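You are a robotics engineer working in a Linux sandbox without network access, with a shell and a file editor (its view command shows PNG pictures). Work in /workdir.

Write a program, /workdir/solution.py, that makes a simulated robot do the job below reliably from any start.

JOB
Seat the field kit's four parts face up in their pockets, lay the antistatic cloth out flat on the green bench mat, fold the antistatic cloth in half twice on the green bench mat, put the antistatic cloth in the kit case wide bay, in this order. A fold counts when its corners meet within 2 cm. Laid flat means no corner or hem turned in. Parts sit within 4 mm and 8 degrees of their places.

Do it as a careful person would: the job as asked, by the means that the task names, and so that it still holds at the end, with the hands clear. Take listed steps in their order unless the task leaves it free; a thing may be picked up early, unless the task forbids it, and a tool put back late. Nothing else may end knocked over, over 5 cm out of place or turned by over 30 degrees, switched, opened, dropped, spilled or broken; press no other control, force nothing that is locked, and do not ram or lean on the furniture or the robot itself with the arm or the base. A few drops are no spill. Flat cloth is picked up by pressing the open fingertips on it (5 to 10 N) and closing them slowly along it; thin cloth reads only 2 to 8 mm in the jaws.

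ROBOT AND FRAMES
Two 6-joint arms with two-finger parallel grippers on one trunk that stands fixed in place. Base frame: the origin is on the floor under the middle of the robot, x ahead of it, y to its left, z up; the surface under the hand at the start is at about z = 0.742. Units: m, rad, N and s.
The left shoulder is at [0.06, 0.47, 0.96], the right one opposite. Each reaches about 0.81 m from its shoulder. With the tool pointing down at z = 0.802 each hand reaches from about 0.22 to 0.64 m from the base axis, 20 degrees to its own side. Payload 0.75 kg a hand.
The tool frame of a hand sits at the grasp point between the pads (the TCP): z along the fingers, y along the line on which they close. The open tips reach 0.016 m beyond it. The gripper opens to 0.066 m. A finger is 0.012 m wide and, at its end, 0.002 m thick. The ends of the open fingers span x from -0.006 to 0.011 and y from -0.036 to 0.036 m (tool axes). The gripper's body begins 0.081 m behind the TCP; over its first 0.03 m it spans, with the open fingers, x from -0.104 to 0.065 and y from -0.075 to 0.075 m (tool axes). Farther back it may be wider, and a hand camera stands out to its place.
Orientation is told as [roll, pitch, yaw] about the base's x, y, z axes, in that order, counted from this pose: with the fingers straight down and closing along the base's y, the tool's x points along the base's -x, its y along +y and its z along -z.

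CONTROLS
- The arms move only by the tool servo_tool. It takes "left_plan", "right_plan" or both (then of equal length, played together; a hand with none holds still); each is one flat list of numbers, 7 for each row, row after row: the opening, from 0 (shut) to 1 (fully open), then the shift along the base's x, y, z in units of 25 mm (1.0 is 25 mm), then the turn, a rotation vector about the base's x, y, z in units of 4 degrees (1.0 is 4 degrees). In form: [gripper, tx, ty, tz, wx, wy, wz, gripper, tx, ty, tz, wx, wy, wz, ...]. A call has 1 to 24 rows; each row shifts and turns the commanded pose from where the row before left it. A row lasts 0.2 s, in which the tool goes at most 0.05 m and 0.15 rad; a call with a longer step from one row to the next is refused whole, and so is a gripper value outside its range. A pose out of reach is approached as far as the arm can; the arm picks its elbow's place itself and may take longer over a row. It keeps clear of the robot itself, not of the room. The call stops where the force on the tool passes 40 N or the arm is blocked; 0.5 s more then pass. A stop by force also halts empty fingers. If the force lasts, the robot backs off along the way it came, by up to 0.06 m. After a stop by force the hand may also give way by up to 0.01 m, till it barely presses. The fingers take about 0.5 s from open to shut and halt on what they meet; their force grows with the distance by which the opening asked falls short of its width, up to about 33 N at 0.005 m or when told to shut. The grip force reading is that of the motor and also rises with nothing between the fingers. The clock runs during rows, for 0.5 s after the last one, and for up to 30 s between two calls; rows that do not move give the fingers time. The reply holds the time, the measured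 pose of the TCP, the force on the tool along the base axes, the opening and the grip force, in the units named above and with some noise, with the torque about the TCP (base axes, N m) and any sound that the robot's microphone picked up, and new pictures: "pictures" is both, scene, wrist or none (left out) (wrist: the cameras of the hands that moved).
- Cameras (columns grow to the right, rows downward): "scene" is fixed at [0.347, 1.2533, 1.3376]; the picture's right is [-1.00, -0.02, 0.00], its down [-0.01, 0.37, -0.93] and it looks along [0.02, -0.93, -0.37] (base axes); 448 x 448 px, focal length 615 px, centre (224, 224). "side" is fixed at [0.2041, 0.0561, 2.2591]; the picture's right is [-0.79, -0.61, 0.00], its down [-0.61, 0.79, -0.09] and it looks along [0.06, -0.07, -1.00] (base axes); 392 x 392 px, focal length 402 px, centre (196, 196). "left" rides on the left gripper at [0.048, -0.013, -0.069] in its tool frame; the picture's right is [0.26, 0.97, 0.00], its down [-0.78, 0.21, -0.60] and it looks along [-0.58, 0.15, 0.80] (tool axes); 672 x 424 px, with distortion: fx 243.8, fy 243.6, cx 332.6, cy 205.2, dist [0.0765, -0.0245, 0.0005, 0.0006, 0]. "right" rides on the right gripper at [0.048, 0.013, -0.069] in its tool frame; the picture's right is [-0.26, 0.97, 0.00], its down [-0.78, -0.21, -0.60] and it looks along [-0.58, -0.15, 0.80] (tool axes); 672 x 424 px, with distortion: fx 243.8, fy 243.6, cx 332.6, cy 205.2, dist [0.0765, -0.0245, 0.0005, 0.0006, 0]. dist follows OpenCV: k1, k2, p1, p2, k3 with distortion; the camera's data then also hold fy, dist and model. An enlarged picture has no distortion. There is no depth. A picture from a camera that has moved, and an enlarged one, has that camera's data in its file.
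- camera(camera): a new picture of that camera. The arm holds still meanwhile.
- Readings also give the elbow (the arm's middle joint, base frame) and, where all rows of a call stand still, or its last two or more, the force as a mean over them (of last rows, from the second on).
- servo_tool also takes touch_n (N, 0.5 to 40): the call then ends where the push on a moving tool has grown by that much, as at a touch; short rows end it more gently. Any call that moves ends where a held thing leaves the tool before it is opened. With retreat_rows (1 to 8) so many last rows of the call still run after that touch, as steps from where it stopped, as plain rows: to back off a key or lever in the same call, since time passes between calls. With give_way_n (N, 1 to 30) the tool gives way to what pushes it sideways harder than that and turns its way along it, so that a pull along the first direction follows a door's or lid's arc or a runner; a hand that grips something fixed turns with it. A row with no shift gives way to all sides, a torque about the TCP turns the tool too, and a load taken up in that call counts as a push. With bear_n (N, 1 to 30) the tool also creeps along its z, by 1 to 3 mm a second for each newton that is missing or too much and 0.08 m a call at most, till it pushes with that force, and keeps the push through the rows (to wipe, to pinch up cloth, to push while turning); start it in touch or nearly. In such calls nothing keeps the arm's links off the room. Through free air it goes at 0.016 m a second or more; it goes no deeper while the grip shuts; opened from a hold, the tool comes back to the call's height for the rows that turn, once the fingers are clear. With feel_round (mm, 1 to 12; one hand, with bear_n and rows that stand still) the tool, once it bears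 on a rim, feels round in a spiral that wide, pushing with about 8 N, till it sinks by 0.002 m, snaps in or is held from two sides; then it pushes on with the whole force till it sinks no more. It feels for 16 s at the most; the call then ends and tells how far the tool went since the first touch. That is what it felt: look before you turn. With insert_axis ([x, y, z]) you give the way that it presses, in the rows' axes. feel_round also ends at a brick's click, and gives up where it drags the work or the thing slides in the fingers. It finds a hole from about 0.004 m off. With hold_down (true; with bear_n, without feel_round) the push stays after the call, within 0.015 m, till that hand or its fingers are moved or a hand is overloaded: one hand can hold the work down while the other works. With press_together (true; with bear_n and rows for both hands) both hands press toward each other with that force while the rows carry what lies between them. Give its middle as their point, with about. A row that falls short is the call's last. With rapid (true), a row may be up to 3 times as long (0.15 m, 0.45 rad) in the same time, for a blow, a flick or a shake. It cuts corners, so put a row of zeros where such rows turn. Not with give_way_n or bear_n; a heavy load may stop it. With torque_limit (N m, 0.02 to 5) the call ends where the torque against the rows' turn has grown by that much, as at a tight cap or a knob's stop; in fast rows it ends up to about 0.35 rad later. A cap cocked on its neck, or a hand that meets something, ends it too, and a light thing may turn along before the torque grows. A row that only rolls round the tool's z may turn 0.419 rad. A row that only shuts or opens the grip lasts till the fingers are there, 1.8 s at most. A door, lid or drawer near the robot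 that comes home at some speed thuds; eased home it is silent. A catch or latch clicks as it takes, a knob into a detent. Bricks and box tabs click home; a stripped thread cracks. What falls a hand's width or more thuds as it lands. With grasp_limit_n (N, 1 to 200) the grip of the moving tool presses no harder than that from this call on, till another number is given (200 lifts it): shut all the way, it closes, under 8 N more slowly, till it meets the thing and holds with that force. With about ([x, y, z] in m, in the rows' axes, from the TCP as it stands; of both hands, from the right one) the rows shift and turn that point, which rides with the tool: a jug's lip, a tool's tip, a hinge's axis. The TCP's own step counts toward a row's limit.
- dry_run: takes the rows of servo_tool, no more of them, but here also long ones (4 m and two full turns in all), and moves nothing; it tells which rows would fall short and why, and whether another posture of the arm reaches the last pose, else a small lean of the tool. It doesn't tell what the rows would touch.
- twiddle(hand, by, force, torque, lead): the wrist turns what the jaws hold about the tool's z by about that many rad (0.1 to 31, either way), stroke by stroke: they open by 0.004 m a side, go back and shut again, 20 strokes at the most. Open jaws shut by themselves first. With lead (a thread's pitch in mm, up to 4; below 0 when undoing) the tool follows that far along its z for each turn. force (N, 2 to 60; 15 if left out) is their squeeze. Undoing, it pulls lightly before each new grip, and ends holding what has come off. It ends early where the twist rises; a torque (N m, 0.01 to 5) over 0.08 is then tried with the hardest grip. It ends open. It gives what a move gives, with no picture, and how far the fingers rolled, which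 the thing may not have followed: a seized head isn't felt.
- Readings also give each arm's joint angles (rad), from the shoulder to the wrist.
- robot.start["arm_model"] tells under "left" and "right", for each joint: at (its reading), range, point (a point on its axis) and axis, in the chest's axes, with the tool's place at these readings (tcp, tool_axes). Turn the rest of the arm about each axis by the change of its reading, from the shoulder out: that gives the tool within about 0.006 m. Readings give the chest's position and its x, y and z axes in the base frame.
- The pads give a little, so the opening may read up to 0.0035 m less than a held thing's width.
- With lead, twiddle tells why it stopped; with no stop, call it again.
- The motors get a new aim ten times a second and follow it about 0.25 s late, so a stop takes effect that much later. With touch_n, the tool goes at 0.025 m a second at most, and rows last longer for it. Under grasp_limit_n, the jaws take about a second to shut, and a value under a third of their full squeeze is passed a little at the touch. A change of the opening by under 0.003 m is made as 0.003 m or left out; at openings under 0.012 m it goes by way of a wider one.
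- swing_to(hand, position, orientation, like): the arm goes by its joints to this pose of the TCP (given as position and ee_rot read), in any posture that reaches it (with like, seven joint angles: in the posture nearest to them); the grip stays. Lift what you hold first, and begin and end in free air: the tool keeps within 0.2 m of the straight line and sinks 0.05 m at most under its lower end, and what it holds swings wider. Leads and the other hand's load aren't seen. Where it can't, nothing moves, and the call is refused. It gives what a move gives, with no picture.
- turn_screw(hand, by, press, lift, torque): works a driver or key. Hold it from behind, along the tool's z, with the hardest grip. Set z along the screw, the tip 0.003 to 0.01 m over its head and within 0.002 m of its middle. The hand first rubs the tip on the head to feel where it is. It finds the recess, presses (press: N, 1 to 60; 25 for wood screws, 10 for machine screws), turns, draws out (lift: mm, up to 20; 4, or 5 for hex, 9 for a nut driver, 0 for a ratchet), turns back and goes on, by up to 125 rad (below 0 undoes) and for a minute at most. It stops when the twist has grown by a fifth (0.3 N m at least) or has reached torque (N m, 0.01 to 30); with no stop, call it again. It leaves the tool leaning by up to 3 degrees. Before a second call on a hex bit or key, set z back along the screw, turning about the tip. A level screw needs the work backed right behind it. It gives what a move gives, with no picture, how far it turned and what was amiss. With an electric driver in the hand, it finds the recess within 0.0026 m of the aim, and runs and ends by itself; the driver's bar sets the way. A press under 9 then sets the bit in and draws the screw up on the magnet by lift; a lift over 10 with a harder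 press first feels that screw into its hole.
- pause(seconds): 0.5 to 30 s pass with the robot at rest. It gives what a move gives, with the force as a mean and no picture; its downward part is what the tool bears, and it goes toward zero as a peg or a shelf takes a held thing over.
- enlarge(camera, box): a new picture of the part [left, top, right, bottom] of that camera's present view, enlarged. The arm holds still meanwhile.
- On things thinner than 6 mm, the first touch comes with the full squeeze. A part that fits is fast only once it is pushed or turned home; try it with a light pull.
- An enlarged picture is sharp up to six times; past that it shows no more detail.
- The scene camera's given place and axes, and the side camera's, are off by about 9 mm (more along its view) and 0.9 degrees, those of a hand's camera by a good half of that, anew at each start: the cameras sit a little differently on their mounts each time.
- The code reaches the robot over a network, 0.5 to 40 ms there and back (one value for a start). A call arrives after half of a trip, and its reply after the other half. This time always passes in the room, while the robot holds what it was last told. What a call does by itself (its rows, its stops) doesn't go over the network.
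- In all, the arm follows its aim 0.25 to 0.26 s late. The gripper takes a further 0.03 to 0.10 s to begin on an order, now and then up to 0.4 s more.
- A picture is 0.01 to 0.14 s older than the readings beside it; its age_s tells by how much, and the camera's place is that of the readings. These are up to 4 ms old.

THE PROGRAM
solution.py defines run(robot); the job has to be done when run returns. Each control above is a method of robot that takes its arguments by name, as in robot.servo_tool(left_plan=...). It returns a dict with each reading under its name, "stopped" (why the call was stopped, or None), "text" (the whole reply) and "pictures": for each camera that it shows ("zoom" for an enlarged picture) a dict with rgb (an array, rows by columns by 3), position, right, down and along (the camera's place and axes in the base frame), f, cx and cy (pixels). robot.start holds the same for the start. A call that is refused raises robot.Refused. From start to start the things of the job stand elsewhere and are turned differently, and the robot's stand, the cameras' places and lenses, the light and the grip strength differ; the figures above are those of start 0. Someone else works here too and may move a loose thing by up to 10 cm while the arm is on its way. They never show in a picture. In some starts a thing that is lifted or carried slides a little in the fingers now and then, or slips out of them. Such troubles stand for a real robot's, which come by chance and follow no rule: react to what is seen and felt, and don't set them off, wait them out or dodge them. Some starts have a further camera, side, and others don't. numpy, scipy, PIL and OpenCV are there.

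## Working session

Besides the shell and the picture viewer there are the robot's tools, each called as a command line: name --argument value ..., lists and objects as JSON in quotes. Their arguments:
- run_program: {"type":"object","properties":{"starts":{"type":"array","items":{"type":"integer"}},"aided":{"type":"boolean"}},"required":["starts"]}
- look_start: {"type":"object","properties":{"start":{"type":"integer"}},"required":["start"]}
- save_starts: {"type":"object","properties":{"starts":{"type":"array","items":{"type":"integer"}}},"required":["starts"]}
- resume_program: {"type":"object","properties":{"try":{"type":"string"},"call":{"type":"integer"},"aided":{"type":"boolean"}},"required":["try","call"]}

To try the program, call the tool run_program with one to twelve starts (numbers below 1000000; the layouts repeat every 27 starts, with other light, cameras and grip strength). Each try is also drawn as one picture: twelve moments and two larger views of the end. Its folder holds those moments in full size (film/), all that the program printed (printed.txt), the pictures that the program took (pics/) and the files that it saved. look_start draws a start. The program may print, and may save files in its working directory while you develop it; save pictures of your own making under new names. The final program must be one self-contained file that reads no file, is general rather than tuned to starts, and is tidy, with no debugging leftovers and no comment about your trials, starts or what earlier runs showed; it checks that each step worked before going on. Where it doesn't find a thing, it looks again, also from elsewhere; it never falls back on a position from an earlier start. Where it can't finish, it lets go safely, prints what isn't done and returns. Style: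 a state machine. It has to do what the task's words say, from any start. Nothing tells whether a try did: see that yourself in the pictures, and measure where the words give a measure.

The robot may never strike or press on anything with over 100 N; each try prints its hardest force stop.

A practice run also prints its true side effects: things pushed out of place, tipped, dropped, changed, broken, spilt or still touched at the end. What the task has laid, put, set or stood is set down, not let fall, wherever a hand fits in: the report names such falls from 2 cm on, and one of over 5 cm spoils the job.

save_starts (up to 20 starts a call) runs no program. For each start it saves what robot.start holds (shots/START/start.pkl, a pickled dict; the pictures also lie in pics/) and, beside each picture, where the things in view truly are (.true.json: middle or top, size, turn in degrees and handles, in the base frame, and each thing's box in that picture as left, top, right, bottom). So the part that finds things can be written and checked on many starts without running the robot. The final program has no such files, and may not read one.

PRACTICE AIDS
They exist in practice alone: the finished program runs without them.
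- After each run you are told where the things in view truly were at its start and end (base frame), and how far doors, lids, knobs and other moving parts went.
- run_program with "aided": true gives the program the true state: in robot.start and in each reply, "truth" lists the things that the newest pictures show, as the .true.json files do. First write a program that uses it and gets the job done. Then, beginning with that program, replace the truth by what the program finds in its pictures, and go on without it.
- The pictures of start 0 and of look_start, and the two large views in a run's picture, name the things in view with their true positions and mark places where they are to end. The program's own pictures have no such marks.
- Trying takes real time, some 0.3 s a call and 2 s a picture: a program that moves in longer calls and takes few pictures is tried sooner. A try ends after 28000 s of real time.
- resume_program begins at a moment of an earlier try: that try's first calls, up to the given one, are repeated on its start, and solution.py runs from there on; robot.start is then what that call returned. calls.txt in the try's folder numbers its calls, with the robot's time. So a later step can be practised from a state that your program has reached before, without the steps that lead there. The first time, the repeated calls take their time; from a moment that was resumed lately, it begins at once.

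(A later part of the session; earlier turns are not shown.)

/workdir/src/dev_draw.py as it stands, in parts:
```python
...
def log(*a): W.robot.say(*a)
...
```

run_program --starts '[4,11,15,17,13,1,21,22]' --aided true

```text
start 4: the program ran to its end; ended at 568 s after 498 calls; force stops 0; side effects: fk cloth is still touched; picture: runs/033_start4/film.png
truly, at the start (base frame, m): strap tester middle [0.316, 0.225, 0.757], turned 111.0 degrees; earthing block middle [0.443, 0.462, 0.759], turned -124.0 degrees; fuse pack middle [0.331, 0.481, 0.757], turned 179.0 degrees; cord reel middle [0.303, 0.305, 0.756], turned 123.0 degrees; antistatic cloth middle [0.511, -0.452, 0.757], its own corners [[0.38, -0.437, 0.741], [0.513, -0.388, 0.741], [0.569, -0.545, 0.741], [0.492, -0.563, 0.741]], 27% lying open; green bench mat top [0.5, -0.09, 0.742], turned -90.0 degrees; kit case wide bay top [0.565, 0.272, 0.744], turned -90.0 degrees; kit case middle [0.528, 0.272, 0.753], turned -180.0 degrees
truly, at the end (base frame, m): strap tester middle [0.316, 0.225, 0.757], turned 111.0 degrees; earthing block middle [0.443, 0.462, 0.759], turned -124.0 degrees; fuse pack middle [0.331, 0.481, 0.757], turned 179.0 degrees; cord reel middle [0.303, 0.305, 0.756], turned 123.0 degrees; antistatic cloth middle [0.408, -0.101, 0.748], its own corners [[0.306, -0.26, 0.744], [0.313, -0.243, 0.747], [0.418, 0.039, 0.765], [0.407, 0.044, 0.752]], 43% lying open; green bench mat top [0.5, -0.09, 0.742], turned -90.0 degrees; kit case wide bay top [0.565, 0.272, 0.744], turned -90.0 degrees; kit case middle [0.528, 0.272, 0.753], turned -180.0 degrees
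568.3 h.27 d.51 k.51 h.72 h.97 b.99 [13, 19] EXC Trouble("the strip's closed corner can't be taken up")

start 11: the program ran to its end; ended at 614 s after 544 calls; force stops 3, the hardest at 40 N; side effects: fk cloth is still touched; picture: runs/033_start11/film.png
truly, at the start (base frame, m): strap tester middle [0.33, 0.26, 0.757], turned -84.0 degrees; earthing block middle [0.341, 0.45, 0.759], turned -131.0 degrees; fuse pack middle [0.316, 0.361, 0.757], turned -65.0 degrees; cord reel middle [0.305, 0.181, 0.756], turned 57.0 degrees; antistatic cloth middle [0.458, -0.533, 0.76], its own corners [[0.358, -0.523, 0.741], [0.457, -0.471, 0.741], [0.497, -0.631, 0.741], [0.423, -0.649, 0.764]], 28% lying open; green bench mat top [0.5, -0.09, 0.742], turned -90.0 degrees; kit case wide bay top [0.565, 0.272, 0.744], turned -90.0 degrees; kit case middle [0.528, 0.272, 0.753], turned -180.0 degrees
truly, at the end (base frame, m): strap tester middle [0.33, 0.26, 0.757], turned -84.0 degrees; earthing block middle [0.341, 0.45, 0.759], turned -131.0 degrees; fuse pack middle [0.316, 0.361, 0.757], turned -65.0 degrees; cord reel middle [0.305, 0.181, 0.756], turned 57.0 degrees; antistatic cloth middle [0.376, -0.112, 0.747], its own corners [[0.301, 0.034, 0.768], [0.309, 0.014, 0.791], [0.299, -0.278, 0.756], [0.297, -0.278, 0.756]], 48% lying open; green bench mat top [0.5, -0.09, 0.742], turned -90.0 degrees; kit case wide bay top [0.565, 0.272, 0.744], turned -90.0 degrees; kit case middle [0.528, 0.272, 0.753], turned -180.0 degrees
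614.0 h.28 d.39 k.63 h.96 b.96 h.99 [2, 10] EXC Trouble("the strip's closed corner can't be taken up")

start 15: the program ran to its end; ended at 774 s after 671 calls; force stops 0; side effects: fk cloth is still touched; picture: runs/033_start15/film.png
truly, at the start (base frame, m): strap tester middle [0.433, 0.44, 0.757], turned 127.0 degrees; earthing block middle [0.303, 0.289, 0.759], turned -92.0 degrees; fuse pack middle [0.315, 0.428, 0.757], turned 168.0 degrees; cord reel middle [0.319, 0.181, 0.756], turned 135.0 degrees; antistatic cloth middle [0.525, -0.394, 0.758], its own corners [[0.406, -0.391, 0.741], [0.524, -0.341, 0.741], [0.601, -0.467, 0.741], [0.533, -0.441, 0.784]], 25% lying open; green bench mat top [0.5, -0.09, 0.742], turned -90.0 degrees; kit case wide bay top [0.565, 0.272, 0.744], turned -90.0 degrees; kit case middle [0.528, 0.272, 0.753], turned -180.0 degrees
truly, at the end (base frame, m): strap tester middle [0.433, 0.44, 0.757], turned 127.0 degrees; earthing block middle [0.303, 0.289, 0.759], turned -92.0 degrees; fuse pack middle [0.315, 0.428, 0.757], turned 168.0 degrees; cord reel middle [0.319, 0.181, 0.756], turned 135.0 degrees; antistatic cloth middle [0.378, -0.134, 0.749], its own corners [[0.3, -0.304, 0.743], [0.297, -0.3, 0.752], [0.303, -0.015, 0.795], [0.316, -0.012, 0.797]], 47% lying open; green bench mat top [0.5, -0.09, 0.742], turned -90.0 degrees; kit case wide bay top [0.565, 0.272, 0.744], turned -90.0 degrees; kit case middle [0.528, 0.272, 0.753], turned -180.0 degrees
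773.8 h.25 d.38 k.36 d.38 d.49 h.97 b.98 h.99 b.99 [6, 8] EXC Trouble("the strip's closed corner can't be taken up")

start 17: the program ran to its end; ended at 579 s after 521 calls; force stops 0; side effects: fk cloth is still touched; picture: runs/033_start17/film.png
truly, at the start (base frame, m): strap tester middle [0.313, 0.3, 0.757], turned -85.0 degrees; earthing block middle [0.413, 0.451, 0.759], turned -77.0 degrees; fuse pack middle [0.301, 0.373, 0.757], turned -8.0 degrees; cord reel middle [0.312, 0.185, 0.756], turned -99.0 degrees; antistatic cloth middle [0.45, -0.503, 0.758], its own corners [[0.319, -0.489, 0.741], [0.443, -0.444, 0.741], [0.526, -0.598, 0.741], [0.433, -0.604, 0.741]], 27% lying open; green bench mat top [0.5, -0.09, 0.742], turned -90.0 degrees; kit case wide bay top [0.565, 0.272, 0.744], turned -90.0 degrees; kit case middle [0.528, 0.272, 0.753], turned -180.0 degrees
truly, at the end (base frame, m): strap tester middle [0.313, 0.3, 0.757], turned -85.0 degrees; earthing block middle [0.413, 0.451, 0.759], turned -77.0 degrees; fuse pack middle [0.301, 0.373, 0.757], turned -8.0 degrees; cord reel middle [0.312, 0.185, 0.756], turned -99.0 degrees; antistatic cloth middle [0.37, -0.112, 0.748], its own corners [[0.311, 0.02, 0.776], [0.316, 0.01, 0.781], [0.282, -0.274, 0.751], [0.286, -0.276, 0.743]], 45% lying open; green bench mat top [0.5, -0.09, 0.742], turned -90.0 degrees; kit case wide bay top [0.565, 0.272, 0.744], turned -90.0 degrees; kit case middle [0.528, 0.272, 0.753], turned -180.0 degrees
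579.2 h.27 d.45 h.97 b.99 [9, 18] EXC Trouble("the strip's closed corner can't be taken up")

start 13: the program ran to its end; ended at 575 s after 515 calls; force stops 0; side effects: none; picture: runs/033_start13/film.png
truly, at the start (base frame, m): strap tester middle [0.31, 0.242, 0.757], turned -88.0 degrees; earthing block middle [0.332, 0.414, 0.759], turned -90.0 degrees; fuse pack middle [0.299, 0.345, 0.757], turned -122.0 degrees; cord reel middle [0.316, 0.172, 0.756], turned -90.0 degrees; antistatic cloth middle [0.479, -0.472, 0.757], its own corners [[0.373, -0.464, 0.741], [0.496, -0.429, 0.741], [0.531, -0.574, 0.741], [0.437, -0.572, 0.747]], 28% lying open; green bench mat top [0.501, -0.09, 0.742], turned -90.0 degrees; kit case wide bay top [0.565, 0.272, 0.744], turned -90.0 degrees; kit case middle [0.528, 0.272, 0.753], turned -180.0 degrees
truly, at the end (base frame, m): strap tester middle [0.31, 0.242, 0.757], turned -88.0 degrees; earthing block middle [0.332, 0.414, 0.759], turned -90.0 degrees; fuse pack middle [0.299, 0.345, 0.757], turned -122.0 degrees; cord reel middle [0.316, 0.172, 0.756], turned -90.0 degrees; antistatic cloth middle [0.378, -0.096, 0.747], its own corners [[0.309, 0.046, 0.743], [0.391, 0.024, 0.743], [0.285, -0.259, 0.743], [0.293, -0.246, 0.744]], 46% lying open; green bench mat top [0.501, -0.09, 0.742], turned -90.0 degrees; kit case wide bay top [0.565, 0.272, 0.744], turned -90.0 degrees; kit case middle [0.528, 0.272, 0.753], turned -180.0 degrees
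575.3 h.28 d.40 h.97 b.99 h.97 b.99 [15, 102] EXC Trouble("the strip's open corner can't be taken up")

start 1: the program ran to its end; ended at 853 s after 727 calls; force stops 1, the hardest at 40 N; side effects: fk cloth is still touched; picture: runs/033_start1/film.png
truly, at the start (base frame, m): strap tester middle [0.32, 0.3, 0.757], turned -81.0 degrees; earthing block middle [0.301, 0.394, 0.759], turned -101.0 degrees; fuse pack middle [0.426, 0.458, 0.757], turned -155.0 degrees; cord reel middle [0.305, 0.181, 0.756], turned -57.0 degrees; antistatic cloth middle [0.409, -0.445, 0.758], its own corners [[0.301, -0.461, 0.741], [0.378, -0.381, 0.741], [0.504, -0.503, 0.741], [0.391, -0.55, 0.741]], 28% lying open; green bench mat top [0.5, -0.09, 0.742], turned -90.0 degrees; kit case wide bay top [0.565, 0.272, 0.744], turned -90.0 degrees; kit case middle [0.528, 0.272, 0.753], turned -180.0 degrees
truly, at the end (base frame, m): strap tester middle [0.32, 0.3, 0.757], turned -81.0 degrees; earthing block middle [0.301, 0.394, 0.759], turned -101.0 degrees; fuse pack middle [0.426, 0.458, 0.757], turned -155.0 degrees; cord reel middle [0.305, 0.181, 0.756], turned -57.0 degrees; antistatic cloth middle [0.428, -0.106, 0.749], its own corners [[0.404, 0.013, 0.758], [0.356, -0.243, 0.744], [0.328, -0.256, 0.743], [0.44, 0.015, 0.753]], 39% lying open; green bench mat top [0.5, -0.09, 0.742], turned -90.0 degrees; kit case wide bay top [0.565, 0.272, 0.744], turned -90.0 degrees; kit case middle [0.528, 0.272, 0.753], turned -180.0 degrees
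852.9 h.28 d.45 d.63 k.55 d.43 h.86 h.96 h.88 h.94 h.97 h.99 [20, 31] EXC Trouble("the strip's closed corner can't be taken up")

start 21: the program ran to its end; ended at 692 s after 629 calls; force stops 0; side effects: none; picture: runs/033_start21/film.png
truly, at the start (base frame, m): strap tester middle [0.325, 0.282, 0.757], turned -80.0 degrees; earthing block middle [0.39, 0.448, 0.759], turned 42.0 degrees; fuse pack middle [0.322, 0.362, 0.757], turned -1.0 degrees; cord reel middle [0.311, 0.203, 0.756], turned -166.0 degrees; antistatic cloth middle [0.443, -0.431, 0.759], its own corners [[0.315, -0.424, 0.741], [0.45, -0.376, 0.741], [0.51, -0.525, 0.741], [0.421, -0.514, 0.759]], 24% lying open; green bench mat top [0.5, -0.09, 0.742], turned -90.0 degrees; kit case wide bay top [0.565, 0.272, 0.744], turned -90.0 degrees; kit case middle [0.528, 0.272, 0.753], turned -180.0 degrees
truly, at the end (base frame, m): strap tester middle [0.325, 0.282, 0.757], turned -80.0 degrees; earthing block middle [0.39, 0.448, 0.759], turned 42.0 degrees; fuse pack middle [0.322, 0.362, 0.757], turned -1.0 degrees; cord reel middle [0.311, 0.203, 0.756], turned -166.0 degrees; antistatic cloth middle [0.454, -0.077, 0.745], its own corners [[0.621, 0.1, 0.743], [0.601, -0.231, 0.756], [0.296, -0.247, 0.746], [0.345, 0.081, 0.743]], 87% lying open; green bench mat top [0.5, -0.09, 0.742], turned -90.0 degrees; kit case wide bay top [0.565, 0.272, 0.744], turned -90.0 degrees; kit case middle [0.528, 0.272, 0.753], turned -180.0 degrees
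691.9 h.24 d.40 k.48 d.37 k.52 h.91 h.95 h.99 EXC Trouble("the hem can't be taken up")

start 22: the program ran to its end; ended at 965 s after 856 calls; force stops 5, the hardest at 41 N; side effects: none; picture: runs/033_start22/film.png
truly, at the start (base frame, m): strap tester middle [0.312, 0.269, 0.757], turned -84.0 degrees; earthing block middle [0.315, 0.352, 0.759], turned -95.0 degrees; fuse pack middle [0.333, 0.435, 0.757], turned -135.0 degrees; cord reel middle [0.321, 0.154, 0.756], turned 140.0 degrees; antistatic cloth middle [0.437, -0.453, 0.759], its own corners [[0.309, -0.453, 0.741], [0.409, -0.385, 0.743], [0.511, -0.542, 0.741], [0.422, -0.552, 0.741]], 25% lying open; green bench mat top [0.5, -0.09, 0.742], turned -90.0 degrees; kit case wide bay top [0.565, 0.272, 0.744], turned -90.0 degrees; kit case middle [0.528, 0.272, 0.753], turned -180.0 degrees
truly, at the end (base frame, m): strap tester middle [0.295, 0.26, 0.757], turned -74.0 degrees; earthing block middle [0.31, 0.367, 0.759], turned -75.0 degrees; fuse pack middle [0.333, 0.435, 0.757], turned -135.0 degrees; cord reel middle [0.321, 0.154, 0.756], turned 140.0 degrees; antistatic cloth middle [0.399, -0.03, 0.747], its own corners [[0.319, -0.121, 0.745], [0.457, 0.036, 0.766], [0.308, -0.111, 0.775], [0.32, -0.117, 0.746]], 26% lying open; green bench mat top [0.5, -0.09, 0.742], turned -90.0 degrees; kit case wide bay top [0.511, 0.285, 0.745], turned -74.0 degrees
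965.3 h.25 d.48 h.79 k.61 d.32 k.44 d.35 d.33 d.34 k.54 TROUBLE k.44 d.39 k.74 h.96 b.99 [4, 16] [4, 32, 33, 206, 210, 210]
```

```bash
cd /workdir; cat > var.py <<'E'
import glob,ast,sys,numpy as np,collections
R=collections.defaultdict(list)
for d in sorted(glob.glob(f'runs/{sys.argv[1]}_start*')):
    for l in open(d+'/log.txt'):
        if ' VAR ' in l:
            rev,fin,inset,z0,z,dx,cover=ast.literal_eval(l.split('VAR')[1].strip())
            for a,b,c in zip(z0,z,dx): R['rf',rev,fin].append((a,b,c)); R['inset',inset,rev].append((a,b,c))
for k in sorted(R):
    a=np.array(R[k]); print(k,len(a),'z',sorted(a[:,1].astype(int).tolist()),'dx %.1f+-%.1f'%(a[:,2].mean(),a[:,2].std()))
E
python var.py 033; for d in runs/033*; do echo $d; sed -n '/FOLD1/,$p' $d/log.txt | grep -E " P |peek|FOLD2|no pose" | cut -c1-110; done
```

```text
('inset', 0.025, 0) 18 z [1, 1, 1, 1, 1, 1, 1, 1, 2, 2, 2, 4, 5, 6, 7, 8, 9, 22] dx -0.8+-8.4
('inset', 0.025, 1.2) 30 z [-1, 1, 1, 1, 1, 1, 1, 1, 1, 1, 1, 1, 1, 1, 1, 1, 1, 1, 1, 2, 4, 6, 7, 9, 9, 10, 11, 11, 15, 16] dx 0.4+-6.3
('inset', 0.05, 0) 26 z [1, 1, 1, 1, 1, 1, 1, 1, 1, 1, 1, 1, 1, 1, 1, 2, 3, 3, 3, 4, 5, 9, 9, 10, 13, 15] dx 3.0+-11.9
('inset', 0.05, 1.2) 12 z [-1, -1, 1, 1, 1, 1, 1, 3, 4, 5, 5, 6] dx -4.2+-7.8
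('rf', 0, 0) 16 z [1, 1, 1, 1, 1, 1, 1, 1, 1, 1, 2, 3, 9, 9, 15, 22] dx -1.0+-7.1
('rf', 0, 1) 14 z [1, 1, 1, 1, 1, 1, 1, 2, 2, 4, 5, 6, 7, 10] dx 4.1+-16.3
('rf', 0, 2) 14 z [1, 1, 1, 1, 1, 1, 2, 3, 3, 4, 5, 8, 9, 13] dx 1.6+-5.3
('rf', 1.2, 0) 14 z [-1, 1, 1, 1, 1, 1, 1, 3, 4, 5, 6, 6, 11, 15] dx -1.9+-7.5
('rf', 1.2, 1) 14 z [-1, 1, 1, 1, 1, 1, 1, 1, 1, 1, 1, 7, 9, 10] dx 0.4+-6.6
('rf', 1.2, 2) 14 z [-1, 1, 1, 1, 1, 1, 1, 1, 2, 4, 5, 9, 11, 16] dx -1.4+-6.9
runs/033_start1
691 t816 P right scoop 0.03 tilt 0.71 0.0026 OK
707 t832 P right scoop 0.036 tilt 0.66 0.0029 OK
722 t848 P right scoop 0.044 tilt 0.61 0.0101 OK
724 t850 peek R pinched [[405, 13, 16], [356, -243, 2], [328, -256, 1], [440, 15, 11]]
724 t850 no pose
    guess=fold_again(rig,mat,sh); tag('fold2'); sh=see_cloth(rig,mat,guess); c=sh.corners(); W.hist.append(spr
runs/033_start11
485 t551 P right scoop 0.03 tilt 0.33 0.005 OK
487 t553 peek R pinched [[301, 35, 24], [310, 14, 47], [299, -278, 14], [297, -278, 13]]
502 t570 P left scoop 0.03 tilt 0.13 0.0025 OK
521 t590 P left scoop 0.036 tilt 0.11 0.0022 OK
541 t611 P left scoop 0.044 tilt 0.09 0.0022 OK
    guess=fold_again(rig,mat,sh); tag('fold2'); sh=see_cloth(rig,mat,guess); c=sh.corners(); W.hist.append(spr
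runs/033_start13
475 t536 P right scoop 0.03 tilt 0.33 0.0022 OK
493 t554 P right scoop 0.036 tilt 0.32 0.0022 OK
512 t572 P right scoop 0.044 tilt 0.31 0.002 OK
    guess=fold_again(rig,mat,sh); tag('fold2'); sh=see_cloth(rig,mat,guess); c=sh.corners(); W.hist.append(spr
runs/033_start15
617 t717 P right scoop 0.03 tilt 0.33 0.0024 OK
633 t734 P right scoop 0.036 tilt 0.32 0.0031 OK
635 t735 peek R pinched [[300, -304, 1], [297, -300, 10], [303, -15, 51], [316, -11, 53]]
651 t753 P left scoop 0.03 tilt 0.16 0.0024 OK
668 t771 P left scoop 0.036 tilt 0.15 0.0022 OK
668 t771 no pose
    guess=fold_again(rig,mat,sh); tag('fold2'); sh=see_cloth(rig,mat,guess); c=sh.corners(); W.hist.append(spr
runs/033_start17
449 t504 P right scoop 0.03 tilt 0.33 0.0021 OK
465 t520 P right scoop 0.036 tilt 0.32 0.0031 OK
467 t522 peek R pinched [[310, 20, 27], [315, 10, 32], [282, -274, 9], [286, -276, 1]]
482 t539 P left scoop 0.03 tilt 0.13 0.002 OK
501 t558 P left scoop 0.036 tilt 0.12 0.002 OK
518 t576 P left scoop 0.044 tilt 0.11 0.0018 OK
    guess=fold_again(rig,mat,sh); tag('fold2'); sh=see_cloth(rig,mat,guess); c=sh.corners(); W.hist.append(spr
runs/033_start21
runs/033_start22
789 t902 P right scoop 0.03 tilt 0.33 0.0109 OK
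791 t904 peek R pinched [[316, -290, 11], [308, 32, 10], [301, 19, 24], [316, -286, 11]]
804 t919 P left scoop 0.03 tilt 0.13 0.0026 OK
823 t937 P left scoop 0.036 tilt 0.11 0.0032 OK
824 t937 peek L pinched [[316, -290, 11], [314, 39, 9], [302, 19, 29], [316, -286, 10]]
836 t951 peek placed [[319, -120, 7], [457, 36, 24], [305, -97, 32], [321, -116, 7]]
852 t964 FOLD2 [4, 32, 33, 206, 210, 210] [[0.3125, 0.055], [0.3173, -0.1118], [0.4875, -0.1126], [0.4836, 0.0
runs/033_start4
475 t546 P right scoop 0.03 tilt 0.56 0.002 OK
493 t564 P right scoop 0.036 tilt 0.56 0.0031 OK
495 t565 peek R pinched [[306, -260, 2], [313, -243, 5], [419, 39, 22], [407, 44, 9]]
495 t565 no pose
    guess=fold_again(rig,mat,sh); tag('fold2'); sh=see_cloth(rig,mat,guess); c=sh.corners(); W.hist.append(spr
```

```bash
cd /workdir && ls && wc -l src/* && cat b.sh
```

```text
__pycache__
b.sh
cal.pkl
cal1.py
cal2.py
cat_im.py
col.py
dev.py
e1.py
e10m.py
e11m.py
e2.py
e3.py
e4.py
e4m.py
e5.py
e5m.py
e6.py
e6m.py
e7m.py
e8.py
e8m.py
e9.py
e9m.py
f0.py
f1m.py
f2.py
f2m.py
f3m.py
fing.py
g1m.py
g2m.py
g3m.py
g4m.py
g5m.py
geo.py
hys.py
lib0.py
mkres.py
mm.py
mont.py
pics
pm.py
res.py
runs
shots
solution.py
src
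start0
t.py
tab.py
v
var.py
  124 src/10_geometry.py
  161 src/20_camera.py
  190 src/30_rig.py
  132 src/40_survey.py
  128 src/45_cloth.py
  214 src/50_pinch.py
  139 src/60_flatten.py
  102 src/70_fold.py
   43 src/dev_draw.py
   23 src/dev_log.py
 1256 total
cat src/[1-8]*.py src/dev_log.py src/dev_draw.py $@ > solution.py && python -m py_compile solution.py
```

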